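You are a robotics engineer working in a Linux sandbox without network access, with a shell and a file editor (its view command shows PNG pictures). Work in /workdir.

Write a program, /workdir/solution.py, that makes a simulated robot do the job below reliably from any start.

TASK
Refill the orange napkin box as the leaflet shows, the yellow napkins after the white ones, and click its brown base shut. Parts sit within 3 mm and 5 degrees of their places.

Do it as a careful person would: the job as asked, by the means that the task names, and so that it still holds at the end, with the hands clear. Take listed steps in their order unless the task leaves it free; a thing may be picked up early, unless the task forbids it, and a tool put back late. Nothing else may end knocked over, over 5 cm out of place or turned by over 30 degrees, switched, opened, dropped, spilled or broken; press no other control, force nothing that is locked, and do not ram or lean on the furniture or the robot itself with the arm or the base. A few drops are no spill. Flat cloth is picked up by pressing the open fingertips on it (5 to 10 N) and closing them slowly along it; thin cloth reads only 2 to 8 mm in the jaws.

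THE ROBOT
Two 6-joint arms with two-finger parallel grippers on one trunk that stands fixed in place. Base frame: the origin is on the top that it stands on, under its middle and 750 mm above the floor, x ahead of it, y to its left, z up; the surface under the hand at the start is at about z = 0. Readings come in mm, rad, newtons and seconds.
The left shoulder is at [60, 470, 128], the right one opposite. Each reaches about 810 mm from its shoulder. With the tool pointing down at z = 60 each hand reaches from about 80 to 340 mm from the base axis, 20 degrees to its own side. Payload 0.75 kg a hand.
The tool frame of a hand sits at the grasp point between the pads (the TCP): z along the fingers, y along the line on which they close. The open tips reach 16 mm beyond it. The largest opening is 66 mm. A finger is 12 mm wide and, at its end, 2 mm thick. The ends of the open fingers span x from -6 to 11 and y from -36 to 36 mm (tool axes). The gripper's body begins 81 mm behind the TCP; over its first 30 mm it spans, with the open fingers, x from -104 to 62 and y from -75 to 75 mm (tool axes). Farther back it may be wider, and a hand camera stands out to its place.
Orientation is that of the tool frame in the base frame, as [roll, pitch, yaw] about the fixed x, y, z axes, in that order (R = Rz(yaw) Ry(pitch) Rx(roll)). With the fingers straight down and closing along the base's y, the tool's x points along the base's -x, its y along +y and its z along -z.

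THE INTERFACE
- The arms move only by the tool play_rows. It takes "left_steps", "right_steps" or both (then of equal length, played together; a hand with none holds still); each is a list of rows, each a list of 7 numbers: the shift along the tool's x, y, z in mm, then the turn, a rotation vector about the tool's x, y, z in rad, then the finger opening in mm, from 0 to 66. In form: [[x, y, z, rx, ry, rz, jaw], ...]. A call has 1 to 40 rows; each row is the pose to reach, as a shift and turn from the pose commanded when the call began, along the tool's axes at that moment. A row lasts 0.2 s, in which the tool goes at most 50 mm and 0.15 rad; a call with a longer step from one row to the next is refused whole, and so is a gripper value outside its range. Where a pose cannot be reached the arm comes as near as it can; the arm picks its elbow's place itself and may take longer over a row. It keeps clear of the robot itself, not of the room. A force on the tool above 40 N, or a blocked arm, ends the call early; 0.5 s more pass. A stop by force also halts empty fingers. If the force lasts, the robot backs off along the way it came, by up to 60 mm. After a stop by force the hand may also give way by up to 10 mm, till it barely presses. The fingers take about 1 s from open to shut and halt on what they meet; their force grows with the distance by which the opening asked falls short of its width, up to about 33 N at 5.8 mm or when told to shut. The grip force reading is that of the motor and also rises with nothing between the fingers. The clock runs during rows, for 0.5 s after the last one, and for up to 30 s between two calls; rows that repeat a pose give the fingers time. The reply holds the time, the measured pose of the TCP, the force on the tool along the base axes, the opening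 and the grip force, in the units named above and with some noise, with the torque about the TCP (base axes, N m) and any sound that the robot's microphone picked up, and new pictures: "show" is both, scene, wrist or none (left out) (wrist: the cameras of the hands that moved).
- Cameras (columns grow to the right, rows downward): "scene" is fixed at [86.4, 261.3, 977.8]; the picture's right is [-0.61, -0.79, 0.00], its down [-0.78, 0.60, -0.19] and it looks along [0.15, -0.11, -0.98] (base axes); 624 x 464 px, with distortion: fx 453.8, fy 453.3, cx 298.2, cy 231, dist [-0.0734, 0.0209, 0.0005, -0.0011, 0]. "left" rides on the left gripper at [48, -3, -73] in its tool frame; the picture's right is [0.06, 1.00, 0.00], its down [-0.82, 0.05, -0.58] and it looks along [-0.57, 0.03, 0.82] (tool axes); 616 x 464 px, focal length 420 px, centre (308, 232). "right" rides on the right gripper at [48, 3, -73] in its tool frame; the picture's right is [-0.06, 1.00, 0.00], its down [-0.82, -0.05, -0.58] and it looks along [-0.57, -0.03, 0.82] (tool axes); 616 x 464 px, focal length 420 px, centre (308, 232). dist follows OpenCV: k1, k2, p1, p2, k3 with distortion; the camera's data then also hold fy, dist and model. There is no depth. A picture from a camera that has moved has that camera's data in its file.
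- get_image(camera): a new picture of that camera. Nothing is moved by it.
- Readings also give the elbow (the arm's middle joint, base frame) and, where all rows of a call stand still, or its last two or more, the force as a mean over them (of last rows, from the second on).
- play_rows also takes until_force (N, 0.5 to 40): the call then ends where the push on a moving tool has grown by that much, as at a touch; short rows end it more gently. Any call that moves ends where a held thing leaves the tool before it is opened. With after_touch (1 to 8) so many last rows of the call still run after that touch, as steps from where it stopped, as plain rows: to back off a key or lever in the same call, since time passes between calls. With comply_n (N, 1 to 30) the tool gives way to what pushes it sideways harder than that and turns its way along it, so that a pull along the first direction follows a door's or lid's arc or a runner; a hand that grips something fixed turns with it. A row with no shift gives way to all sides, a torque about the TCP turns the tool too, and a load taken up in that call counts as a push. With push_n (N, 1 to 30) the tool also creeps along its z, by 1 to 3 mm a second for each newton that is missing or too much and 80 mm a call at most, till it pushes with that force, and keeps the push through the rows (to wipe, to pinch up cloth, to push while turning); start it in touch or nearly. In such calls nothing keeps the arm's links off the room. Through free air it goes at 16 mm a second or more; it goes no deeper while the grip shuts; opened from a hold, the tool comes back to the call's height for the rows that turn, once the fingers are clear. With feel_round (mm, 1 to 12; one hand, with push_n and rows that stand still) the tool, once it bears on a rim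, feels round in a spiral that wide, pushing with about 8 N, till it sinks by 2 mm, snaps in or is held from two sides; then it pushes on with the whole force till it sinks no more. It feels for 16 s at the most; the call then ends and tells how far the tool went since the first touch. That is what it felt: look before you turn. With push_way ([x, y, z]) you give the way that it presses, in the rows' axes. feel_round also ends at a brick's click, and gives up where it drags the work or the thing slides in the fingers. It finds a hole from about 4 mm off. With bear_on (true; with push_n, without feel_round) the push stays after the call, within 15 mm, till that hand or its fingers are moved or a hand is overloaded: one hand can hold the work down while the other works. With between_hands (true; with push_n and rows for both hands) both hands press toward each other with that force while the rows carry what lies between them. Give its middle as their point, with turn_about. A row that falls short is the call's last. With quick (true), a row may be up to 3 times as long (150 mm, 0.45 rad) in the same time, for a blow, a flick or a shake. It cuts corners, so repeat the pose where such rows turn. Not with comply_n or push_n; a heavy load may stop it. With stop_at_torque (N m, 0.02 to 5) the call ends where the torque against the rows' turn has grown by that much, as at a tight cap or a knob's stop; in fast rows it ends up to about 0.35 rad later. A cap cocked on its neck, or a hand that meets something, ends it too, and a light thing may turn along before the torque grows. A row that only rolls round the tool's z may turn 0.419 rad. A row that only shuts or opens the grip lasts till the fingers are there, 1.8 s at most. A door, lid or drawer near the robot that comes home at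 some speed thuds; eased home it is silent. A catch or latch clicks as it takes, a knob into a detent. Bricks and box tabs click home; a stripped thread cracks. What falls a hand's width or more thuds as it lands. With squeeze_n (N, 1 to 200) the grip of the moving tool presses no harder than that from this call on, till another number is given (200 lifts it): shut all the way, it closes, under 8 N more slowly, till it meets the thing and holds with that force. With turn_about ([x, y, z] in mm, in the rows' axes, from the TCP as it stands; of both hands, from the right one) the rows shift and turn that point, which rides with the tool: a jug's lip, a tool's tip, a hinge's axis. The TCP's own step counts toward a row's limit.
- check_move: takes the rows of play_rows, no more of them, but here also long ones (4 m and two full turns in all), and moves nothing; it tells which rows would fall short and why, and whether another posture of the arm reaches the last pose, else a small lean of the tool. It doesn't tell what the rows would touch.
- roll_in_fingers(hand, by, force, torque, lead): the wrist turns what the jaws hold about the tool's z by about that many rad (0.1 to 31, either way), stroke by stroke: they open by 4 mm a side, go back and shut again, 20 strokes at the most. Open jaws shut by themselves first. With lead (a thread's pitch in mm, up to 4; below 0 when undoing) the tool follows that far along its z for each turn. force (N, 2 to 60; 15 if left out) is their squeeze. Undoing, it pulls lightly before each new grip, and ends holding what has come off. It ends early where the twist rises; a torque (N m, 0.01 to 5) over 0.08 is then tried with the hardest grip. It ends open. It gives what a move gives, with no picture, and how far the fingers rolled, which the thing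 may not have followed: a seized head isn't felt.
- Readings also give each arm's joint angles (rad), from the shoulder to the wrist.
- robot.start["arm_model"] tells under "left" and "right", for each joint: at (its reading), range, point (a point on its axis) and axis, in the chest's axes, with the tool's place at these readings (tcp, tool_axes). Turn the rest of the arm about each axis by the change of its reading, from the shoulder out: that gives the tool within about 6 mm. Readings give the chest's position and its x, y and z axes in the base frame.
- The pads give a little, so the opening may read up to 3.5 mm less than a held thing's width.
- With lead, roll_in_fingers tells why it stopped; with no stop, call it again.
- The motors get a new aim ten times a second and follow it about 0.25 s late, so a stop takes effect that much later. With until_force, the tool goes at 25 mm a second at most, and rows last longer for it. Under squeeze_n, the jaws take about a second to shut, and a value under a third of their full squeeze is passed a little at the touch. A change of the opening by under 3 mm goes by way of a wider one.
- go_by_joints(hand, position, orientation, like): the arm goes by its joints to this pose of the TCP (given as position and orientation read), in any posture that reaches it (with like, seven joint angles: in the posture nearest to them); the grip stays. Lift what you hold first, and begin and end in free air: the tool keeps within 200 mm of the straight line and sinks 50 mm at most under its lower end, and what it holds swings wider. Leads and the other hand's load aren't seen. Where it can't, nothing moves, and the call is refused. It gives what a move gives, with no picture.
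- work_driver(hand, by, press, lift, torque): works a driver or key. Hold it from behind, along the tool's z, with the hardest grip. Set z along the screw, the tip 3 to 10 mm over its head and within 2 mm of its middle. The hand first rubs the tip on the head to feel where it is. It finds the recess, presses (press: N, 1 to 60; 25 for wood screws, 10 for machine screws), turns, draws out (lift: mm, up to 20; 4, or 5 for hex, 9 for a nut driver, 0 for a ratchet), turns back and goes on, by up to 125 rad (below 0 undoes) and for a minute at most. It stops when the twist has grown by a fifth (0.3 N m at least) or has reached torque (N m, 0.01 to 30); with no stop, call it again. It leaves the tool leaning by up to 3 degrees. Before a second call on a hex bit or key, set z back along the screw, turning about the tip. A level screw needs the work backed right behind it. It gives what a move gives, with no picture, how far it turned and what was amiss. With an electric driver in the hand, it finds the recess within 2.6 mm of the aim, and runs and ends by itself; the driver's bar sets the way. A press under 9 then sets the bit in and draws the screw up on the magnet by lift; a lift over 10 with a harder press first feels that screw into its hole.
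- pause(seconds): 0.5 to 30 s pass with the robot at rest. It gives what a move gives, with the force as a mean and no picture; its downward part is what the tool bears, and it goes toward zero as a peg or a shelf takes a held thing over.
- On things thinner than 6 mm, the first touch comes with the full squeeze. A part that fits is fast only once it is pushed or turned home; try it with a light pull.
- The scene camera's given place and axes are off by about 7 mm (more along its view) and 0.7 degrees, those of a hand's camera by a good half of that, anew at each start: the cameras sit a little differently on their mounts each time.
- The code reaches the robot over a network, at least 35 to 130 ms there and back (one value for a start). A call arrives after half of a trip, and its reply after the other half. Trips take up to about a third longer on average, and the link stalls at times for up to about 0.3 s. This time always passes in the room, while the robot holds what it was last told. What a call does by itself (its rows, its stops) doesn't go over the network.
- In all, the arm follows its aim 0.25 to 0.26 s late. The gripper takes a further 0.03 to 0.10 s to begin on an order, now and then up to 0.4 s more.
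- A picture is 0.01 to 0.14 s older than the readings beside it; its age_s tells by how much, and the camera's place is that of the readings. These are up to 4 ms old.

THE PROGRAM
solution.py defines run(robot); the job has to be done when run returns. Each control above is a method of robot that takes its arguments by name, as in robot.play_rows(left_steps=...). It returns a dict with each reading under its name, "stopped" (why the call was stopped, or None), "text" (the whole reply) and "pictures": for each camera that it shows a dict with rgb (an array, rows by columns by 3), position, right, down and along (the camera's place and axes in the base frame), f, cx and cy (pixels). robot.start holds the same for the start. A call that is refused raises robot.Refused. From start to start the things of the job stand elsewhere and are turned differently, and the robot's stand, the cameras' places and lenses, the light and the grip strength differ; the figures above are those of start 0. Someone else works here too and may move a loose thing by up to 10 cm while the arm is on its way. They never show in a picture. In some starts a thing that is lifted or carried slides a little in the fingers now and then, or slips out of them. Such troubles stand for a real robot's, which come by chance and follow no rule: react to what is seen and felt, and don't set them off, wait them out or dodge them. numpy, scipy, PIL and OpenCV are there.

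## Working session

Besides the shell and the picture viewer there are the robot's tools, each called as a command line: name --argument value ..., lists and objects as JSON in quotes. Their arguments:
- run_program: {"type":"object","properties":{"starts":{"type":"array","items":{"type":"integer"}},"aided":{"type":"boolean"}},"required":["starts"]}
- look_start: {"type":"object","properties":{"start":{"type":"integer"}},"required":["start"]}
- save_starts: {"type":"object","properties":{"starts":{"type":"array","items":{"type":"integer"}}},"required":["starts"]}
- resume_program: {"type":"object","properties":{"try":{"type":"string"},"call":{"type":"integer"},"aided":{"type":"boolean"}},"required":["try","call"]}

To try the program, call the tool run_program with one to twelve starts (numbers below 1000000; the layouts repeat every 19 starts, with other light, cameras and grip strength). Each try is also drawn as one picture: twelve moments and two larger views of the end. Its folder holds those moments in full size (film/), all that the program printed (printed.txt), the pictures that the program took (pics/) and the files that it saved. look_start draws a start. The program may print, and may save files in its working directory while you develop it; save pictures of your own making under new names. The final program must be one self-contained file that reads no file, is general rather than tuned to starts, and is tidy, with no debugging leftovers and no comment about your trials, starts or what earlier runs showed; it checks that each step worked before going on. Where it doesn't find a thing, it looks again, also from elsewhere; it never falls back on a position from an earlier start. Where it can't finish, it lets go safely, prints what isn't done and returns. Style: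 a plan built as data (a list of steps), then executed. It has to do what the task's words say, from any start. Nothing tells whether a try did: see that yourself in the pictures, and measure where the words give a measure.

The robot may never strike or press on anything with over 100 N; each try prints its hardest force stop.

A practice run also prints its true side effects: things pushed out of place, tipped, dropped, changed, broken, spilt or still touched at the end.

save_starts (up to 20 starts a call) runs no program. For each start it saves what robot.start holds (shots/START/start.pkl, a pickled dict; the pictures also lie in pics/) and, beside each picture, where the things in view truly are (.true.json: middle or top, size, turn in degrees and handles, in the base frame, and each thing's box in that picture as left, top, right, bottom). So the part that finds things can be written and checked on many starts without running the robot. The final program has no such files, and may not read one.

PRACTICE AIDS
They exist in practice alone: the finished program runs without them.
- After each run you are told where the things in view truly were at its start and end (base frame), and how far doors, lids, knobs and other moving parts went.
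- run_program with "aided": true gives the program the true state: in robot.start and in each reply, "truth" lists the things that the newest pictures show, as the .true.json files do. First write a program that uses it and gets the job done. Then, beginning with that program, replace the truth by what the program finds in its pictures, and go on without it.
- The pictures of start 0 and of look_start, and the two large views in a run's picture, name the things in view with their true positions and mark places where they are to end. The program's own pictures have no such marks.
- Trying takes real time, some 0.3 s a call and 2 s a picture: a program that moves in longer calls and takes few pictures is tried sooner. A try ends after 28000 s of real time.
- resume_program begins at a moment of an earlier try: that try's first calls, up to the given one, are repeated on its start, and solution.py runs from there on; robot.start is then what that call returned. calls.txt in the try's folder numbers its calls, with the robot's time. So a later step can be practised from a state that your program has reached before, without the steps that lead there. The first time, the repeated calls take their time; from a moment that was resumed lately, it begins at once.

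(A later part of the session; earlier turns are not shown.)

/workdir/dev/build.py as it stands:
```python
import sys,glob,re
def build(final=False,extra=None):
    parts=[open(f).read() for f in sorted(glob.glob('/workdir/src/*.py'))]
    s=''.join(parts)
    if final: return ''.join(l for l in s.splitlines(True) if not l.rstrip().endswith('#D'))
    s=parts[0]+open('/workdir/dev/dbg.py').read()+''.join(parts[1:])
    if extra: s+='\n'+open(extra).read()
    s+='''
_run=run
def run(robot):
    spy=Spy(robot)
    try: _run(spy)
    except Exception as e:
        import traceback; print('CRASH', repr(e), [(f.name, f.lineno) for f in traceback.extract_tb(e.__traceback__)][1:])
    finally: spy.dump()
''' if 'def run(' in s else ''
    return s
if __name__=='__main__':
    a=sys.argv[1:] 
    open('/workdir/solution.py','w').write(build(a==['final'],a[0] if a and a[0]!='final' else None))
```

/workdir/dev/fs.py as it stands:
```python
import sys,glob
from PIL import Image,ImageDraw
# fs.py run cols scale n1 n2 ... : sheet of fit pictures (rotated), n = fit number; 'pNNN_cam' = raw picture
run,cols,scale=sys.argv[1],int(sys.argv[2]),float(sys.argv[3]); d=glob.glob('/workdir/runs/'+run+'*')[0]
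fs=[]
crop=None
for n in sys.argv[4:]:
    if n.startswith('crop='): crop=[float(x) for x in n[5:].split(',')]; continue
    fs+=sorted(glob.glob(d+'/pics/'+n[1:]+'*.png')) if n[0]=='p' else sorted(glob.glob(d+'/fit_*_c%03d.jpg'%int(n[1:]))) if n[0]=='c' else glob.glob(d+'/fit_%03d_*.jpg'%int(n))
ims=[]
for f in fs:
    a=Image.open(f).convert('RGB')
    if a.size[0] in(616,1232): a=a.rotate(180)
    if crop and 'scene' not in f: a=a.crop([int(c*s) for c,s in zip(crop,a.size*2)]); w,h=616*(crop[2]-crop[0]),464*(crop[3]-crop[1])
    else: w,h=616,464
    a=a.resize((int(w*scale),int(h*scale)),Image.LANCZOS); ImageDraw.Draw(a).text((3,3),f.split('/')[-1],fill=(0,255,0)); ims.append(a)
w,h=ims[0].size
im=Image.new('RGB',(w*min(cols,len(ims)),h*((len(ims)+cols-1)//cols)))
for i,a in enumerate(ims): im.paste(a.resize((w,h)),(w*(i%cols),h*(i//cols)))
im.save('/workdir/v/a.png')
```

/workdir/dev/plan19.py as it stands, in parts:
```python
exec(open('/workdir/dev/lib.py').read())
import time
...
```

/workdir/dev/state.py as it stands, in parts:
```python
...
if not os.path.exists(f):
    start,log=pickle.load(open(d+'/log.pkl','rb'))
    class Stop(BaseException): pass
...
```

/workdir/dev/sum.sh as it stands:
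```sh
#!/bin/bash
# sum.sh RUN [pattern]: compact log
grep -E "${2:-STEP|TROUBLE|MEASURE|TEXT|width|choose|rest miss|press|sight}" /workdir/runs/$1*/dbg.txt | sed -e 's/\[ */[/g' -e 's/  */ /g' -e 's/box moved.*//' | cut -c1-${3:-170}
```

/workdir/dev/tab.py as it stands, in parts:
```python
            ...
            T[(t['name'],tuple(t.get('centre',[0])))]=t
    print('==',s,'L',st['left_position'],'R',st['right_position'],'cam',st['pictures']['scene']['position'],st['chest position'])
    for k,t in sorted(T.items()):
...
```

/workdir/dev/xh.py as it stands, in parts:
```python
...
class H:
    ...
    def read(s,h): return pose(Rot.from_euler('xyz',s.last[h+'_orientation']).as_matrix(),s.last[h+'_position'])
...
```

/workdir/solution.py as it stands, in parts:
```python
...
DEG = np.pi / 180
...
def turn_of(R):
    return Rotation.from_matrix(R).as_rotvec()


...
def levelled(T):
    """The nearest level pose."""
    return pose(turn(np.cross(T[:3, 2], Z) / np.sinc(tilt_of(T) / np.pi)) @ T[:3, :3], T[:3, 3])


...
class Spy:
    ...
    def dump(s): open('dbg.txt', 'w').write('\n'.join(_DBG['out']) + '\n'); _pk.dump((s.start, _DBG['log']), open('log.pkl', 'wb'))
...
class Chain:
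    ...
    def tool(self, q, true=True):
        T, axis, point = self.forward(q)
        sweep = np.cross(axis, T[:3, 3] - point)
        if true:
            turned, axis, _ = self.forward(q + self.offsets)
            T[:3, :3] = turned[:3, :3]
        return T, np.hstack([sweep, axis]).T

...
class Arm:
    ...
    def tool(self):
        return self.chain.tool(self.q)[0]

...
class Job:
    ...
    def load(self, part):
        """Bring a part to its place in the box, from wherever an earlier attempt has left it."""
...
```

```bash
cd /workdir && dev/sum.sh 013_start1 'STEP|TROUBLE|MEASURE|TEXT|width|rest miss|press|dab|truth (lifter|brown)' 130 | grep -v '^\[[0-9]*\] STEP lay the' 
```

```text
[0] STEP find the orange box and the refill board
[20] width 12.7
[32] rest miss [0.6 1.2 2.8] [0.8 0.1 -0.5]
[36] rest miss [-1.5 -1.5 -1.5] [-2.1 1. 1.7]
[40] rest miss [-0.3 -0.3 1.5] [1.2 -0.2 -1.1]
[44] MEASURE 1.0 0.9 59.2 [-3.4 0.3 -3.1] [-0.3 2. 0.4] 
[52] dab [3.4 -0.3 0. ] [3.6, -1.6, 21.7]
[56] MEASURE 1.0 0.69 45.68 [0.2 -1.5 -0. ] [0. -0. 0.] 
[69] width 12.8
[80] rest miss [1.6 -0.4 0.8] [0.3 1.6 -0.5]
[84] MEASURE 1.0 0.98 70.48 [-2. -0.2 -0.1] [0.1 -0.1 -0.2] 
[98] width 12.5
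[108] rest miss [0.8 0.8 -1.5] [0.7 0.7 -0.2]
[112] MEASURE 1.0 1.0 74.0 [1.8 1. -0.2] [-0. -0.1 -0. ] 
[128] width 43.9
[140] rest miss [1.8 -6.5 11.9] [-2.8 1.1 1.1]
[146] rest miss [-4.7 9.5 -7.6] [1.3 -0.5 -0.5]
[150] rest miss [6.8 -7.6 14.5] [-1.6 -1.7 -0.1]
[156] rest miss [-6.6 11.1 -8.3] [2.5 5.1 -0.8]
[160] MEASURE 0.91 0.85 89.81 [1.2 -2.1 -0. ] [0. -0.1 -0.1] 
[160] truth lifter plate rel [1. -1. 51.] yaw 0.0 tilt 0 box [267.0, -54.0, 30.0] -103.0
[166] dab [-1. 1.8 -0. ] [0.6, 1.4, 13.1]
[170] MEASURE 0.92 0.88 114.49 [-2.3 -0.6 -0.2] [-0. -0.4 -0. ] 
[170] truth lifter plate rel [-2. 0. 51.] yaw 0.0 tilt 0 box [267.0, -53.0, 30.0] -103.0
[174] dab [2. 0.5 -0. ] [1.3, 1.1, 15.2]
[178] MEASURE 0.91 0.89 95.27 [-1.5 2. -0. ] [-0.1 -0.1 -0. ] 
[178] truth lifter plate rel [-1. 3. 51.] yaw 0.0 tilt 0 box [267.0, -52.0, 30.0] -103.0
[181] dab [1.2 -1.7 -0. ] [-2.5, -2.9, 13.7]
[185] MEASURE 0.93 0.87 92.45 [-1.7 -1. -0. ] [-0. 0. -0.] 
[185] truth lifter plate rel [-2. 0. 51.] yaw 0.0 tilt 0 box [267.0, -51.0, 30.0] -103.0
[185] STEP set the brown base on the box
[199] width 11.2
[224] MEASURE 1.0 0.93 156.93 [-0.9 0.2 0.2] [-0.3 -0.4 0.3] 
[224] truth lifter plate rel [-2. 0. 51.] yaw 0.0 tilt 0 box [268.0, -53.0, 30.0] -102.0
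[224] truth brown snap base rel [0. 0. 60.] yaw 0.0 tilt 0 box [268.0, -53.0, 30.0] -102.0
[224] STEP click the base shut
[230] TEXT ['heard: snap']
[231] press 16 [3.7, 5.7, 15.3] [2. 3.4 11. ] [1.5 -0.5 0. ]
[232] press 23 [2.2, 6.6, 17.8] [1.9 3.2 11. ] [1.5 -0.5 0. ]
[235] MEASURE 1.0 0.91 138.0 [-0.9 0.2 -0.9] [-0.4 -0.5 0.1] 
[235] truth lifter plate rel [-3. 0. 51.] yaw 0.0 tilt 0 box [270.0, -50.0, 30.0] -102.0
[235] truth brown snap base rel [0. 0. 58.] yaw 0.0 tilt 0 box [270.0, -50.0, 30.0] -102.0
[235] STEP move the hands clear
```

```bash
cd /workdir && dev/sum.sh 013_start2 'STEP|TROUBLE|MEASURE|TEXT|rest miss|press|dab|steer miss' 110
```

```text
[0] STEP find the orange box and the refill board
[8] STEP lay the first white wad in the box
[28] steer miss [-0.4 0.5 -0.5] [-0.3 -0.1 0.1]
[30] rest miss [0.3 -0.8 -0.4] [-0.5 -0.1 0.1]
[34] MEASURE 0.96 0.9 61.8 [-3.7 -0.8 -2.9] [0.4 1.3 -0.2] 
[40] dab [3.1 0.7 0. ] [-0.1, 2.0, 9.1]
[44] MEASURE 1.0 0.91 62.54 [-3.6 -0.5 -2.8] [1.4 0.2 -180. ] 
[47] dab [3.1 0.5 0. ] [-1.4, -1.1, 7.8]
[51] MEASURE 1.0 0.91 60.73 [-2. -0.4 -2.7] [-0. 0.5 -90.1] 
[51] STEP lay the second white wad in the box
[70] steer miss [4.3 0.8 -0.6] [0.2 -1.6 -0.4]
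[72] steer miss [-0.1 1.1 -0.3] [-0.5 -0.1 0.6]
[74] rest miss [-0.2 -1.4 -0.1] [1.4 0.6 -1.5]
[78] rest miss [0. 0.7 0.7] [0.2 0.1 -0.6]
[82] MEASURE 0.99 1.0 73.91 [-4.4 0.3 -3. ] [0.3 0.5 -0. ] 
[88] dab [4.4 -0.3 -0. ] [0.2, 1.0, 10.2]
[92] MEASURE 0.91 0.99 72.47 [-3.2 -0.6 -2.8] [0.6 0.2 -179.8] 
[95] dab [2.7 0.5 -0. ] [-0.3, -3.9, 7.9]
[99] MEASURE 0.92 0.97 69.7 [-1. -0.7 -2.7] [0.4 0.6 -0. ] 
[99] STEP lay the yellow wad in the box
[119] steer miss [0. 1.3 -0.1] [-0.2 -0.2 0.1]
[121] rest miss [-0.8 0.8 1.7] [1.9 1.7 -1.1]
[125] MEASURE 0.9 0.99 77.0 [-1.7 2.6 -0.2] [0.3 0. -0.1] 
[131] dab [1.4 -2.2 -0. ] [-0.7, -3.2, 2.0]
[135] MEASURE 0.89 0.99 77.0 [-1.8 2.3 -0. ] [0.2 0. -0.1] 
[138] dab [1.5 -2. -0. ] [-0.1, -0.3, 5.3]
[142] MEASURE 0.94 1.0 77.69 [-3.8 -0.4 -2.9] [0.5 0.3 -0.2] 
[145] dab [3.2 0.3 -0. ] [1.9, 1.6, 9.8]
[149] MEASURE 0.92 1.0 77.0 [-2.5 -0.3 -3. ] [0.3 0.2 -0.2] 
[152] dab [2.2 0.3 -0. ] [0.1, -1.7, 7.4]
[156] MEASURE 0.92 1.0 77.0 [-1.2 -0.5 -2.8] [-0.3 -0.3 180. ] 
[156] STEP lay the lifter plate on the wads
[180] steer miss [6.8 -0.3 3. ] [0.8 -2.7 0.9]
[182] steer miss [-2.7 -0.7 2. ] [0.1 1.7 -1.1]
[184] steer miss [-3.2 -0.4 -5.2] [-0.6 0.4 0.3]
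[186] steer miss [3.8 0.6 4.3] [-1. -1.2 -0.2]
[188] steer miss [-4.6 1.5 -1.4] [1. 1.8 0.7]
[188] TROUBLE the lifter plate does not come to rest over the box
[198] STEP lay the lifter plate on the wads
[208] steer miss [1. 0.8 0.2] [-0.2 -1. 0.1]
[210] rest miss [-0.4 0.7 -0.2] [0.1 0.6 -0.1]
[214] MEASURE 0.98 0.88 114.58 [0.6 0.2 -0.1] [-0.1 -0.2 -0. ] 
[214] STEP set the brown base on the box
[238] steer miss [0.8 -0.9 1.3] [-0.2 -0. -0. ]
[252] MEASURE 1.0 0.9 148.74 [-1. 0.2 0.8] [-0.5 -0.4 0.3] 
[252] STEP click the base shut
[259] press 16 [1.2, 4.0, 14.0] [-0.5 0.3 1.8] [0.5 0. 0.1]
[260] TEXT ['heard: snap']
[260] press 23 [1.9, 3.8, 18.7] [-0.5 -0.5 1.3] [0.6 0. -0. ]
[263] MEASURE 1.0 0.92 160.4 [-0.9 0. -0.2] [-0.2 -0.8 0.1] 
[263] STEP move the hands clear
```

```bash
cd /workdir && grep -E 'fingers|offsets' runs/013*/dbg.txt | cut -d: -f2-; awk -F'[][]' '$2>=129 && $2<=160' runs/013_start1/dbg.txt | grep -v truth | sed -e 's/\[ */[/g' -e 's/  */ /g' | cut -c1-150; python3 dev/fs.py 013_start2 3 1.5 crop=0.25,0.3,0.75,0.85 c034 c082 c125 c142 c180 c184
```

```text
[0] left fingers 0.99 [-0.1  3.1  0.1] [-0.  -0.2  0.1]
[0] right fingers 0.67 [-4.5  1.8  0.3] [-0.1 -0.   0.2]
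[8] offsets [-0.3 -0.1 -0.1  2.9 -0.2  3. ] [ 0.3  0.1  0.1 -2.1  0.2 -2.5]
[0] left fingers 0.97 [-0.3 -0.4  5.7] [-0.2  0.   0.5]
[0] right fingers 0.94 [-1.7 -1.4 -0.3] [ 0.  -0.  -0.2]
[8] offsets [-0.1  0.1  0.1  0.3  0.5  1.2] [-0.4 -0.1 -0.1  5.1 -0.3  3.6]
[129] moved left [-1.7 -0.3 -0.5] [0.1 0.1 0. ]
[129] route 40.12 2
[131] swing left [64. 1. 94. -26. 72. 95.] [-0.4 -9.4 10.5 -7.8 -7.3 2.6] 227.3
[132] swing left [77. 33. 67. -26. 70. 66.] [0.5 -8.5 3.2 3.7 -1.2 -6.3] 228.7
[133] settled left [-0.6 -0.5 3.7] [-0.4 -0.1 -0.2]
[134] watch 0.88 87.3 [-0.1 -0. -0.1] [0. 0. 0.1] | 0.72 73.18 [1.3 10.5 -8.6] [0.1 -0.2 7.7]
[135] settled left [-0.4 1.4 1.5] [-0.1 -0.1 -0.1]
[136] watch 0.87 79.43 [-0. -0. -0.] [-0. 0. -0.] | 0.77 73.11 [-0.4 1.4 -0. ] [-0.9 -0.2 -0.2]
[136] steer miss [-1.3 2.6 1.5] [-1. -0.6 -0.2]
[137] settled left [-0.5 0.6 0.6] [0.1 -0.2 0.1]
[138] watch 0.87 78.49 [-0. -0. -0.] [-0. 0. -0.] | 0.74 73.0 [-0.2 0.1 -1. ] [0.1 0.2 0.2]
[138] steer miss [-0.8 0.6 -0.3] [0.2 0. 0.3]
[139] moved left [0.5 -3.8 9.1] [-1.1 -0.3 -0. ]
[140] watch 0.83 95.12 [-0. -0. -0.] [0.1 -0. 0.1] | 0.94 84.06 [-0.5 -2.4 2.9] [-1.4 2. 1.2]
[140] rest miss [1.8 -6.5 11.9] [-2.8 1.1 1.1]
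[141] moved left [-0.5 0.7 -2.7] [0.4 0.1 -0.3]
[142] settled left [0.4 0.4 -4.5] [0.4 0.2 0. ]
[143] settled left [0.6 1.9 -2.9] [0.3 0.2 -0.1]
[144] settled left [-1.3 -0. -0.9] [0. 0.1 -0.1]
[145] moved left [0.1 -0.1 0.5] [0. 0.1 0. ]
[146] watch 0.86 97.46 [0.1 -0.1 -0.1] [-0. 0. -0.] | 0.97 37.0 [-2.4 10.2 -8.2] [1.1 -0.8 -0.6]
[146] rest miss [-4.7 9.5 -7.6] [1.3 -0.5 -0.5]
[147] moved left [-0.4 -0.5 -0.3] [0. -0.1 0.1]
[148] settled left [-0.1 0.8 -1.8] [0.3 0. -0. ]
[149] moved left [1.7 -2.4 6.6] [-0.6 -0.7 -0.2]
[150] watch 0.84 96.41 [-0.4 -3.7 -0.1] [-0. 0. -0.3] | 0.91 99.61 [2.2 -9.8 8. ] [-1.4 -0.5 -0.2]
[150] rest miss [6.8 -7.6 14.5] [-1.6 -1.7 -0.1]
[151] moved left [-0.6 0.3 -0.4] [-0.2 0.3 0.1]
[152] settled left [-1. 2.1 -5.8] [0.8 0.4 0.1]
[153] settled left [0.7 2.4 -0.5] [0.2 0.2 0.2]
[154] settled left [-0.9 -1.4 0.2] [-0.1 -0.2 -0.2]
[155] moved left [-0.2 -0.3 -0.2] [-0. -0.1 -0.1]
[156] watch 0.84 93.81 [-0. -0. -0.1] [-0. 0. 0.] | 0.97 36.0 [-3.8 12.6 -8.2] [3.6 4.5 -0.7]
[156] rest miss [-6.6 11.1 -8.3] [2.5 5.1 -0.8]
[158] moved left [-0. -0.4 -0.2] [-0. 0.1 0.1]
[159] moved left [-0.2 -2.3 -1. ] [-0.1 -0.1 0.2]
[160] MEASURE 0.91 0.85 89.81 [1.2 -2.1 -0. ] [0. -0.1 -0.1] box moved [-0.1 0.8 -1.1] [0.1 0.1 0. ]
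[160] go left 0.0 [16. -32. 114. -3. 99. 12.]
[160] route 67.35 1
```

View /workdir/v/a.png

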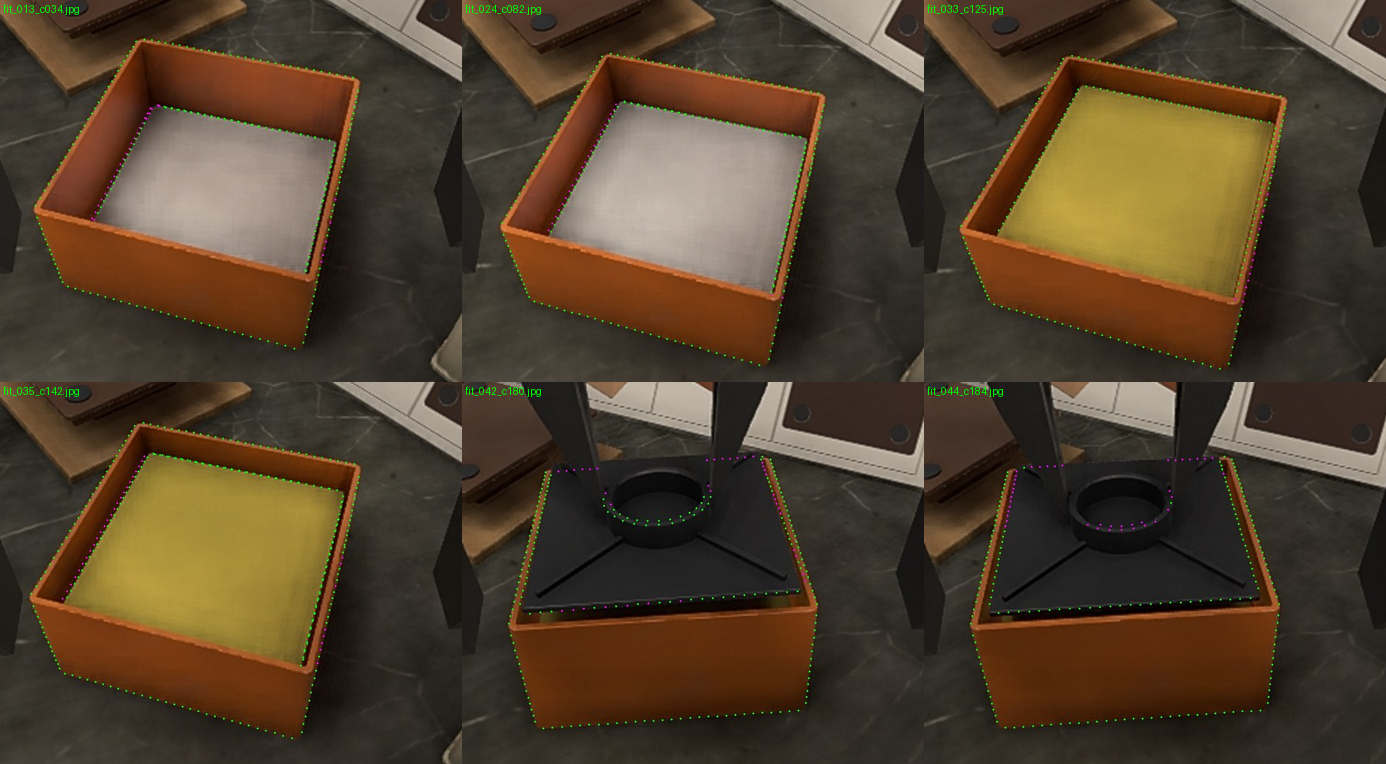

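```bash
cd /workdir && cat > dev/rec.py <<'E'
# rec.py RUNDIR... : replay runs, record each watch/measure/sight with its picture and truth -> rec.pkl in the run's folder
import sys,glob,pickle,os,copy
for d in [d for p in sys.argv[1:] for d in sorted(glob.glob('/workdir/runs/'+p+'*'))]:
    if os.path.exists(d+'/rec.pkl'): continue
    start,log=pickle.load(open(d+'/log.pkl','rb'))
    class Stop(BaseException): pass
    class Replay:
        class Refused(Exception): pass
        def __init__(s): s.start=start; s.i=0
        def __getattr__(s,name):
            def g(**k):
                if s.i>=len(log): raise Stop
                if log[s.i][0]!=name: raise s.Refused('replayed')
                s.i+=1; return log[s.i-1][2]
            return g
    g={'__name__':'sol'}; exec(compile(open(d+'/solution.py').read(),'sol','exec'),g); g['_DBG']['on']=False
    R=Replay(); out=[]
    def wrap(name):
        f=getattr(g['Job'],name)
        def w(job,part):
            r=log[R.i][2]
            rec=dict(kind=name,call=R.i+1,part=part.name,floor=part.floor,pic=r['pictures']['right'],truth=r.get('truth'),cam=job.right.tool@job.right.mount,grey=job.right.grey,mask=job.right.mask,box=job.box,grip=job.grip,held=job.held,tool=job.left.tool,width=job.left.width,got=None)
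            out.append(rec); rec['got']=f(job,part); rec['box2']=job.box; return rec['got']
        setattr(g['Job'],name,w)
    wrap('watch'); wrap('measure')
    try: g['_run'](R)
    except Stop: pass
    pickle.dump(out,open(d+'/rec.pkl','wb')); print(d,len(out))
E
time python3 dev/rec.py 013 && cat > /tmp/a.py <<'E'
exec(open('/workdir/dev/lib.py').read())
for d in sorted(glob.glob('runs/013*')):
    rec=pickle.load(open(d+'/rec.pkl','rb')); s,log=pickle.load(open(d+'/log.pkl','rb'))
    for r in rec[::8]+rec[-1:]:
        t=[t for t in r['truth'] if 'orange' in t['name']][0]
        print(r['call'],'cam box - truth',r['box2'][:3,3]-np.subtract(t['centre'],[0,0,30]),'tilt',turn_of(r['box2'][:3,:3]@levelled(r['box2'])[:3,:3].T)/DEG)
    for i,(n,k,r) in enumerate(log):
        if 'snap' in r['text']: print('snap reading',r['right_position'],r['right_orientation'],'box',t['centre'])
E
python3 /tmp/a.py; python3 dev/fs.py 013_start1 2 1 2 c138
```

```text
The box is refilled and its base is shut.
/workdir/runs/013_start1 38
lay the lifter plate on the wads: the lifter plate does not come to rest over the box
set the brown base on the box: replayed
set the brown base on the box: the left arm finds no way: replayed
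set the brown base on the box: the right arm finds no way: replayed
could not clear the hands: the right arm finds no way: replayed
Not done: set the brown base on the box; click the base shut; move the hands clear
/workdir/runs/013_start2 32
26 cam box - truth [ 2.5  0.  -7.4] tilt [ 0. -0.  0.]
74 cam box - truth [ 3.5  0.1 -6.9] tilt [-0. -0. -0.]
112 cam box - truth [ 2.   0.5 -6.6] tilt [ 0.  -0.1  0. ]
160 cam box - truth [ 2.7  6.5 -5. ] tilt [ 0.1  0.1 -0. ]
212 cam box - truth [ 3.3 -2.  -7.2] tilt [ 0.  0. -0.]
235 cam box - truth [ 2.8 -0.3 -7.5] tilt [ 0.2 -0.3  0. ]
snap reading [272.9, -48.9, 83.7] [3.108, 0.18, -1.869] box [270.0, -50.0, 30.0]
26 cam box - truth [ 6.8  2.7 -0.4] tilt [0. 0. 0.]
72 cam box - truth [ 5.3  1.1 -0.6] tilt [ 0.1  0.  -0. ]
121 cam box - truth [ 6.   1.  -0.5] tilt [0. 0. 0.]
182 cam box - truth [2.6 9.4 3. ] tilt [ 0. -0. -0.]
214 cam box - truth [ 2.5 -2.9 -7. ] tilt [-0. -0. -0.]
snap reading [211.9, -66.2, 76.9] [-3.107, 0.054, -0.84] box [208.0, -64.0, 30.0]
real	0m38.882s
user	0m40.060s
sys	0m2.771s
```

View /workdir/v/a.png

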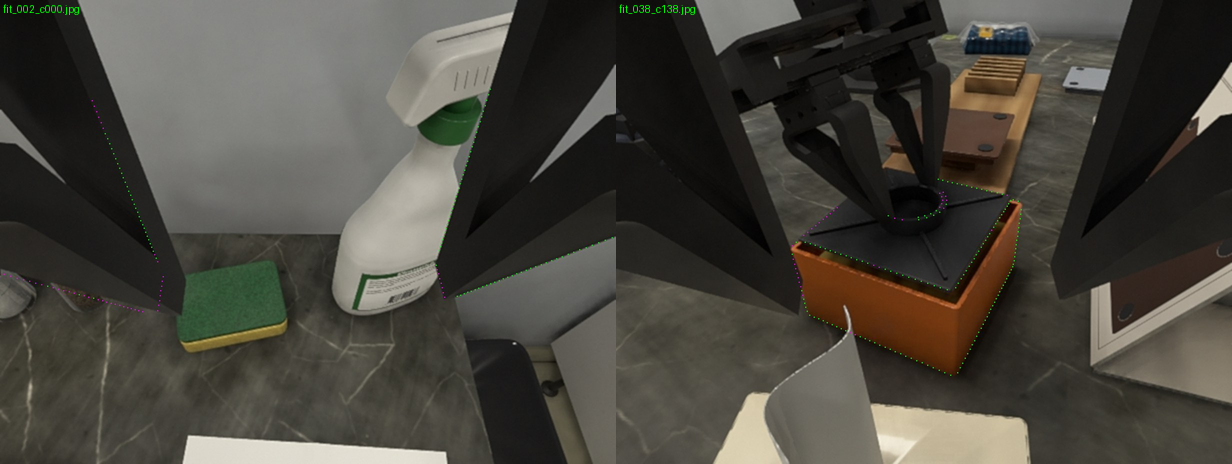

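```bash
cd /workdir && ls src dev runs | head -80 && wc -l src/*.py && cat src/10_geometry.py src/20_vision.py
```

```text
dev:
an1.py
an10.py
an11.py
an12.py
an2.py
an3.py
an4.py
an5.py
an6.py
an7.py
an8.py
an9.py
build.py
dbg.py
fake.py
fr.py
fs.py
jl.py
kin.py
layouts.pkl
lib.py
old_job.py
plan19.py
rec.py
sheet.py
state.py
sum.sh
t1.py
t2.py
t3.py
tab.py
vis.py
x1.py
x2.py
x3.py
xh.py

runs:
002_start1
003_start0
004_start0
004_start1
004_start7
005_start0
006_start0
007_start0
008_start0
009_start0
010_start0
011_start0
012_start0
013_start1
013_start2

src:
10_geometry.py
20_vision.py
30_things.py
40_arm.py
45_routes.py
50_job.py
60_parts.py
70_plan.py
  100 src/10_geometry.py
  252 src/20_vision.py
   46 src/30_things.py
  266 src/40_arm.py
   65 src/45_routes.py
  300 src/50_job.py
  197 src/60_parts.py
   48 src/70_plan.py
 1274 total
"""Refill the orange napkin box: two white wads, the yellow wad, the lifter plate, then the snap base.

The left hand carries the parts. The right hand's camera watches them against the box, so every
placement is steered by what is seen and not by the arms' own readings. Lengths are in mm.
"""
import cv2
import numpy as np
from scipy.spatial.transform import Rotation

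X, Y, Z = np.eye(3)
DEG = np.pi / 180


class Trouble(Exception):
    """A step did not work out."""


# ---------------------------------------------------------------- poses

def unit(v):
    v = np.asarray(v, float)
    return v / (np.linalg.norm(v, axis=-1, keepdims=True) + 1e-12)


def turn(vector):
    return cv2.Rodrigues(np.asarray(vector, float))[0]


def turn_of(R):
    return Rotation.from_matrix(R).as_rotvec()


def pose(R=None, p=(0, 0, 0)):
    T = np.eye(4)
    T[:3, :3] = np.eye(3) if R is None else R
    T[:3, 3] = p
    return T


def shift(x=0.0, y=0.0, z=0.0):
    return pose(p=(x, y, z))


def spin(axis, angle):
    return pose(turn(axis * angle))


def inv(T):
    return pose(T[:3, :3].T, -T[:3, :3].T @ T[:3, 3])


def place(T, points):
    return np.asarray(points, float) @ T[:3, :3].T + T[:3, 3]


def gap(A, B):
    """Shift and rotation vector that take pose B to pose A."""
    return np.r_[A[:3, 3] - B[:3, 3], turn_of(A[:3, :3] @ B[:3, :3].T)]


def nudged(T, d):
    return pose(turn(d[3:]) @ T[:3, :3], T[:3, 3] + d[:3])


def axes(z, x):
    z = unit(z)
    x = unit(x - z * np.dot(x, z))
    return np.column_stack([x, np.cross(z, x), z])


def heading(angle):
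    return np.array([np.cos(angle), np.sin(angle), 0.0])


def yaw_of(T):
    return np.arctan2(T[1, 0], T[0, 0])


def level(x, y, z, yaw):
    return pose(turn(Z * yaw), (x, y, z))


def tilt_of(T):
    return np.arccos(np.clip(T[2, 2], -1, 1))


def levelled(T):
    """The nearest level pose."""
    return pose(turn(np.cross(T[:3, 2], Z) / np.sinc(tilt_of(T) / np.pi)) @ T[:3, :3], T[:3, 3])


def quarters(T):
    return [T @ spin(Z, k * np.pi / 2) for k in range(4)]


def squared_to(T, yaw):
    """The pose of a square thing, turned by quarters so that its x axis is nearest to that yaw."""
    return T @ spin(Z, np.round((yaw - yaw_of(T)) / (np.pi / 2)) * np.pi / 2)


# ---------------------------------------------------------------- pictures

def band(x, a, b, c, d):
    return np.clip(np.minimum((x - a) / (b - a), (d - x) / (d - c)), 0, 1)


# Soft colour classes over log(red / green), log(green / blue) and brightness.
TONES = {
    'orange': lambda a, b, v: band(a, .36, .48, 1.4, 1.7) * band(b, .1, .25, 3, 4),
    'brown': lambda a, b, v: band(a, .1, .18, .42, .5) * band(a - b, 0, .07, .3, .4),
    'yellow': lambda a, b, v: band(a, -.1, 0, .33, .45) * band(b - a, .25, .45, 3, 4),
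    'white': lambda a, b, v: (band(a, -.2, -.1, .22, .38) * band(b, -.3, -.2, .35, .55)
                              * band(v, 60, 115, 300, 400)),
    'dark': lambda a, b, v: (band(a, -.25, -.15, .12, .22) * band(b, -.3, -.2, .15, .3)
                             * band(v, -9, -1, 90, 140)),
}


def sample(image, uv):
    uv = np.asarray(uv, np.float32)
    grid = uv.reshape(len(uv), -1, 2)
    out = cv2.remap(image, grid[..., 0], grid[..., 1], cv2.INTER_LINEAR, borderMode=cv2.BORDER_REPLICATE)
    return out.reshape(uv.shape[:-1] + image.shape[2:])


class View:
    """A picture with its camera. `grey` is the camera's colour cast, `mask` hides the own fingers."""

    def __init__(self, picture, grey=None):
        R = np.column_stack([picture['right'], picture['down'], picture['along']])
        self.pose = pose(Rotation.from_matrix(R).as_matrix(), picture['position'])
        self.f = np.array([picture['f'], picture.get('fy', picture['f'])])
        self.centre = np.array([picture['cx'], picture['cy']])
        self.dist = np.asarray(picture.get('dist', np.zeros(5)), float)
        self.raw = picture['rgb']  #D
        self.rgb = cv2.GaussianBlur(picture['rgb'].astype(np.float32), (0, 0), .7)
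        self.height, self.width = self.rgb.shape[:2]
        logs = np.log(self.rgb + 6)
        a, b = logs[..., 0] - logs[..., 1], logs[..., 1] - logs[..., 2]
        self.bright = self.rgb.max(2)
        if grey is None:
            plain = (np.abs(a) < .2) & (np.abs(b) < .3) & (self.bright > 45) & (self.bright < 200)
            grey = float(np.median(a[plain])), float(np.median(b[plain]))
        self.grey, self.a, self.b = grey, a - grey[0], b - grey[1]
        self.mask = np.zeros((self.height, self.width), bool)
        self.cache = {}

    @property
    def eye(self):
        return self.pose[:3, 3]

    def tone(self, name):
        if name not in self.cache:
            self.cache[name] = TONES[name](self.a, self.b, self.bright).astype(np.float32)
        return self.cache[name]

    def project(self, points):
        c = place(inv(self.pose), points)
        x = c[..., :2] / np.maximum(c[..., 2:], 1)
        if self.dist.any():
            k1, k2, p1, p2, k3 = self.dist
            u, v, r = x[..., :1], x[..., 1:], np.minimum((x * x).sum(-1, keepdims=True), 2)
            x = x * (1 + r * (k1 + r * (k2 + r * k3))) + np.concatenate(
                [2 * p1 * u * v + p2 * (r + 2 * u * u), p1 * (r + 2 * v * v) + 2 * p2 * u * v], -1)
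        return x * self.f + self.centre

    def shows(self, uv):
        seen = (uv > 3).all(1) & (uv[:, 0] < self.width - 4) & (uv[:, 1] < self.height - 4)
        px = uv[seen].round().astype(int)
        seen[seen] = ~self.mask[px[:, 1], px[:, 0]]
        return seen

    def edge_maps(self, tone):
        """Half-size maps, for 16 edge directions, of outlines of that colour and of edges within it."""
        if (tone, 'edges') not in self.cache:
            gx, gy = cv2.Sobel(self.rgb, -1, 1, 0) / 4, cv2.Sobel(self.rgb, -1, 0, 1) / 4
            xx, xy, yy = (gx * gx).sum(2), (gx * gy).sum(2), (gy * gy).sum(2)
            full = np.sqrt(xx + yy) + 1e-3
            strength = full / (full + 4 + .08 * self.bright) * ~self.mask
            maps = []
            for angle in np.arange(16) * np.pi / 8:
                c, s = float(np.cos(angle)), float(np.sin(angle))
                share = (xx * c * c + 2 * xy * c * s + yy * s * s) / (full * full)
                inner, outer = (cv2.warpAffine(self.tone(tone), np.float32([[1, 0, d * c], [0, 1, d * s]]),
                                               (self.width, self.height)) for d in (2.5, -2.5))
                edge = strength * share * share * share * inner
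                maps.append([cv2.GaussianBlur(cv2.dilate(m, np.ones((5, 5))), (0, 0), 1.5)[::2, ::2]
                             for m in (edge * (1 - .85 * outer), edge)])
            self.cache[tone, 'edges'] = np.array(maps, np.float32)
        return self.cache[tone, 'edges']


# ---------------------------------------------------------------- shapes, and fitting them to pictures

OUTLINE, CREASE, SPOT = 0, 1, 2     # the thing's colour lies inside the edge, on both sides, outside


class Shape:
    """Points along a thing's edges (with the normals of the faces that meet there) and its solid blocks."""

    def __init__(self, tone):
        self.tone, self.rows, self.solids = tone, np.zeros((0, 14)), []

    def add(self, point, along, face1, face2, radius=0.0, kind=OUTLINE):
        self.rows = np.vstack([self.rows, np.r_[point, along, face1, face2, radius, kind]])

    def block(self, half, low, high, top=None, bottom=None, corner=None, kind=OUTLINE):
        """A square block; top, bottom and corner are the radii of those edges (None leaves them out)."""
        span = np.linspace(3.5 - half, half - 3.5, int(half / 2))
        for quarter in range(4):
            out = heading(quarter * np.pi / 2)
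            along = np.cross(Z, out)
            for radius, z, face in ((top, high, Z), (bottom, low, -Z)):
                for u in span if radius is not None else ():
                    self.add(out * half + along * u + Z * z - (out + face) * radius, along, out, face,
                             radius, kind)
            for z in np.arange(low + 3, high - 2, 4) if corner is not None else ():
                self.add((out + along) * (half - corner) + Z * z, Z, out, along, corner, kind)
        self.solids.append(((-half, -half, low), (half, half, high)))
        return self

    def circle(self, middle, radius, count, kind, side=1):
        for angle in np.arange(count) * 2 * np.pi / count:
            out = heading(angle)
            self.add(np.add(middle, out * radius), np.cross(Z, out), side * out, Z, 0, kind)
        return self


def behind(points, eye, solids, T, margin=0.0):
    """Which points are hidden from the eye by blocks that stand at pose T."""
    points = place(inv(T), points)
    ray = place(inv(T), eye) - points + 1e-9
    hidden = np.zeros(len(points), bool)
    for low, high in solids:
        a, b = (np.subtract(low, margin) - points) / ray, (np.add(high, margin) - points) / ray
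        hidden |= np.maximum(np.minimum(a, b).max(1), 0) < np.minimum(np.maximum(a, b).min(1), 1)
    return hidden


def visible_edges(view, shape, T, others=()):
    """The shape's edge points that show: their kinds, places, pixels and outward directions in the picture."""
    rows = shape.rows
    points, radius, kind = place(T, rows[:, :3]), rows[:, 12:13], rows[:, 13]
    along, face1, face2 = (rows[:, k:k + 3] @ T[:3, :3].T for k in (3, 6, 9))
    sight = unit(view.eye - points)
    front1, front2 = (face1 * sight).sum(1) > 0, (face2 * sight).sum(1) > 0
    rim = (front1 != front2)[:, None]
    out = unit(np.cross(along, sight))
    out *= np.sign((out * np.where(rim, face1 + face2, face1)).sum(1))[:, None]
    points = points + np.where(rim, out, unit(face1 + face2)) * radius
    keep = rim[:, 0] | ((kind != OUTLINE) & front2)
    keep &= ~behind(points + (face1 + face2) * (.3 + .45 * radius), view.eye, shape.solids, T)
    for solids, where in others:
        keep &= ~behind(points, view.eye, solids, where, .5)
    uv = view.project(points)
    normal = unit((view.project(points + along) - uv)[:, ::-1] * [1, -1])
    normal *= np.sign(((view.project(points + out) - uv) * normal).sum(1))[:, None]
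    keep &= view.shows(uv)
    return kind[keep], points[keep], uv[keep], normal[keep]


def nearest_edges(view, tone, kind, uv, normal, reach):
    """For each point, how many pixels outward the best matching edge lies, and how clear it is."""
    steps = np.arange(-reach - 3, reach + 4)
    line = uv[:, None] + steps[:, None] * normal[:, None]
    aside = normal[:, None, ::-1] * [1, -1]
    colour = (sample(view.rgb, line - aside) + sample(view.rgb, line + aside)) / 2
    slope = np.linalg.norm(colour[:, 2:] - colour[:, :-2], axis=2)
    before, here, after = slope[:, 1:-3], slope[:, 2:-2], slope[:, 3:-1]
    match = sample(view.tone(tone), line)
    inner, outer = match[:, :-6], match[:, 6:]
    match = np.choose(kind.astype(int)[:, None], [inner * (1 - .85 * outer), inner, outer * (1 - .85 * inner)])
    score = here / (here + 4 + .08 * colour[:, 3:-3].max(2)) * match * ((here >= before) & (here > after))
    steps = steps[3:-3]
    best = np.arange(len(uv)), (score * np.exp(-.6 * (steps / reach) ** 2)).argmax(1)
    bend = np.minimum(before[best] - 2 * here[best] + after[best], -1e-6)
    return steps[best[1]] + np.clip(.5 * (before[best] - after[best]) / bend, -.5, .5), score[best]


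class Fit:
    """A pose, the share of the shape's visible edges that the picture confirms, and how many those are."""

    def __init__(self, T, share=0.0, count=0.0):
        self.T, self.share, self.count = T, share, count

    @property
    def merit(self):
        return self.share * self.count / (self.count + 12)


def refine(view, shape, T, doubt, others=(), prior=None, reaches=(9, 6, 4, 3, 2, 2)):
    """Pull a pose onto the picture's edges; `doubt` (3 shifts, 3 turns) ties it to the prior pose."""
    prior, tie = T if prior is None else prior, np.diag(1 / np.square(doubt))
    for reach in reaches:
        kind, points, uv, normal = visible_edges(view, shape, T, others)
        if len(uv) < 10:
            return Fit(T)
        offset, score = nearest_edges(view, shape.tone, kind, uv, normal, reach)
        clear = np.clip((score - .15) / .35, 0, 1)
        G = np.stack([((view.project(points + a / 10) - uv) * normal).sum(1) * 10 for a in (X, Y, Z)], 1)
        J, step, pull = np.hstack([G, np.cross(points - T[:3, 3], G)]), np.zeros(6), tie @ gap(prior, T)
        for width in np.array([1, .5, .3, .25]) * reach:
            weighted = J.T * (clear / (1 + ((offset - J @ step) / width) ** 2) ** 2)
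            step = np.linalg.solve(weighted @ J + tie, weighted @ offset + pull)
        T = nudged(T, step)
    confirmed = clear * (np.abs(offset - J @ step) < 1)
    fit = Fit(T, confirmed.mean(), confirmed.sum())
    fit.dots = uv + normal * (J @ step)[:, None], confirmed  #D
    return fit


def slide(view, shape, guesses, pixels, others=()):
    """Slide each guessed outline over the picture; gives the poses where they match best, best first."""
    r = int(pixels / 2)
    maps = np.pad(view.edge_maps(shape.tone), ((0, 0), (0, 0), (r, r), (r, r)))
    found = []
    for T in guesses:
        kind, _, uv, normal = visible_edges(view, shape, T, others)
        if len(uv) < 20:
            continue
        sector = (np.round(np.arctan2(normal[:, 1], normal[:, 0]) * 8 / np.pi) + 8 * (kind == SPOT)) % 16
        votes = np.zeros((2 * r + 1, 2 * r + 1), np.float32)
        for (x, y), k, inner in zip((uv / 2).round().astype(int), sector.astype(int), kind == CREASE):
            votes += maps[k, int(inner), y:y + 2 * r + 1, x:x + 2 * r + 1]
        y, x = np.unravel_index(votes.argmax(), votes.shape)
        c = place(inv(view.pose), T[:3, 3])
        aside = np.r_[2 * (np.array([x, y]) - r) / view.f * c[2], 0]
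        found.append((votes[y, x] / (len(uv) + 15), pose(T[:3, :3], T[:3, 3] + view.pose[:3, :3] @ aside), T))
    return [(T, guess) for _, T, guess in sorted(found, key=lambda f: -f[0])]


def locate(view, shape, guesses, pixels, doubt, others=(), tries=4):
    fits = [refine(view, shape, T, doubt, others, guess)
            for T, guess in slide(view, shape, guesses, pixels, others)[:tries]]
    best = max(fits, key=lambda f: f.merit, default=Fit(guesses[0]))
    dbg_fit(view, shape, best)  #D
    return best



def around(T, lifts=(0,), yaws=(0,), tilts=(0,)):
    return [nudged(T, np.r_[0, 0, z, a * DEG, b * DEG, yaw * DEG])
            for z in lifts for yaw in yaws for a in tilts for b in tilts]


def hunt(view, shape, middle, reach, doubt):
    """Search for a level thing of any yaw within `reach` (x, y) of a point at its height."""
    cell = np.linalg.norm(middle - view.eye) / 6
    xs, ys = (np.linspace(-r, r, 2 * int(np.ceil(r / cell)) + 1)[1::2] for r in reach)
    guesses = [level(*(middle + [x, y, 0]), yaw * DEG) for x in xs for y in ys for yaw in range(0, 90, 9)]
    return locate(view, shape, guesses, view.f[0] / 5, doubt, tries=8)
```

```bash
cd /workdir && cat src/30_things.py
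```

```text
# ---------------------------------------------------------------- the things of the job

RIM, INSIDE, FLOOR = 60.0, 55.5, 2.5    # box: height, half its inner width, its floor's thickness
WAD_HALF, WAD_THICK = 52.5, 14.0
BOARD, PEDESTAL = 8.0, 38.0             # heights on which the lifter and the base's flange lie
FLANGE, SKIRT, SKIRT_DEPTH = 59.5, 55.0, 8.0
RING, RING_TOP = 22.5, 14.3
RACK_MIDDLE, RACK_HALF = np.array([284, 0, 25]), np.array([70, 42, 25])     # from the pedestal's foot
STANDING = pose(axes(X, -Z), Z * 61) @ shift(z=-WAD_THICK / 2)      # a wad in the rack: its own x points down

BOX = Shape('orange').block(58, 0, RIM, top=.35, bottom=1.7, corner=3.1)
BOX_WALLS = [((-58, -58, 0), (-57, 58, RIM + 1)), ((57, -58, 0), (58, 58, RIM + 1)),
             ((-58, -58, 0), (58, -57, RIM + 1)), ((-58, 57, 0), (58, 58, RIM + 1))]
WADS = {tone: Shape(tone).block(WAD_HALF, 0, WAD_THICK, top=.7, bottom=.7, corner=.7)
        for tone in ('white', 'yellow')}
LIFTER = (Shape('dark').block(52, 0, 2, top=.3, bottom=.3)
          .circle(Z * RING_TOP, RING, 28, CREASE).circle(Z * RING_TOP, 19.7, 28, CREASE, -1))
BASE = Shape('brown').block(FLANGE, 0, 3.5, top=.7, bottom=.7).block(SKIRT, -SKIRT_DEPTH, 0, bottom=.4)
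for foot in range(4):
    BASE.circle(heading((foot + .5) * np.pi / 2) * 62.3 + Z * 5, 8, 16, SPOT)

# The inner face of a fully open finger, in the tool's frame.
FINGER = np.array([[17.1, 53.4, -26], [9.4, 33, 16.5], [-.8, 33, 16.3], [-16.4, 37.2, -26]])


def finger_outlines(eye):
    shape = Shape('dark')
    for corners in (FINGER, FINGER * [1, -1, 1]):
        for a, b in zip(corners, corners[1:]):
            for point in a + np.linspace(.08, .92, int(np.linalg.norm(b - a) / 1.2))[:, None] * (b - a):
                sight = unit(eye - point)
                out = unit(np.cross(b - a, sight))
                out *= np.sign(out @ (point - corners.mean(0)))
                shape.add(point, unit(b - a), unit(out + sight), unit(out - sight), kind=CREASE)
    return shape


def finger_mask(view):
    mask = np.zeros((view.height, view.width), np.uint8)
    for corners in (FINGER, FINGER * [1, -1, 1]):
        uv = view.project(corners)
        uv[[0, 3]] = uv[[1, 2]] + unit(uv[[0, 3]] - uv[[1, 2]]) * 900
        cv2.fillPoly(mask, [uv.round().astype(np.int32)], 1)
    return cv2.dilate(mask, np.ones((9, 9))) > 0
```

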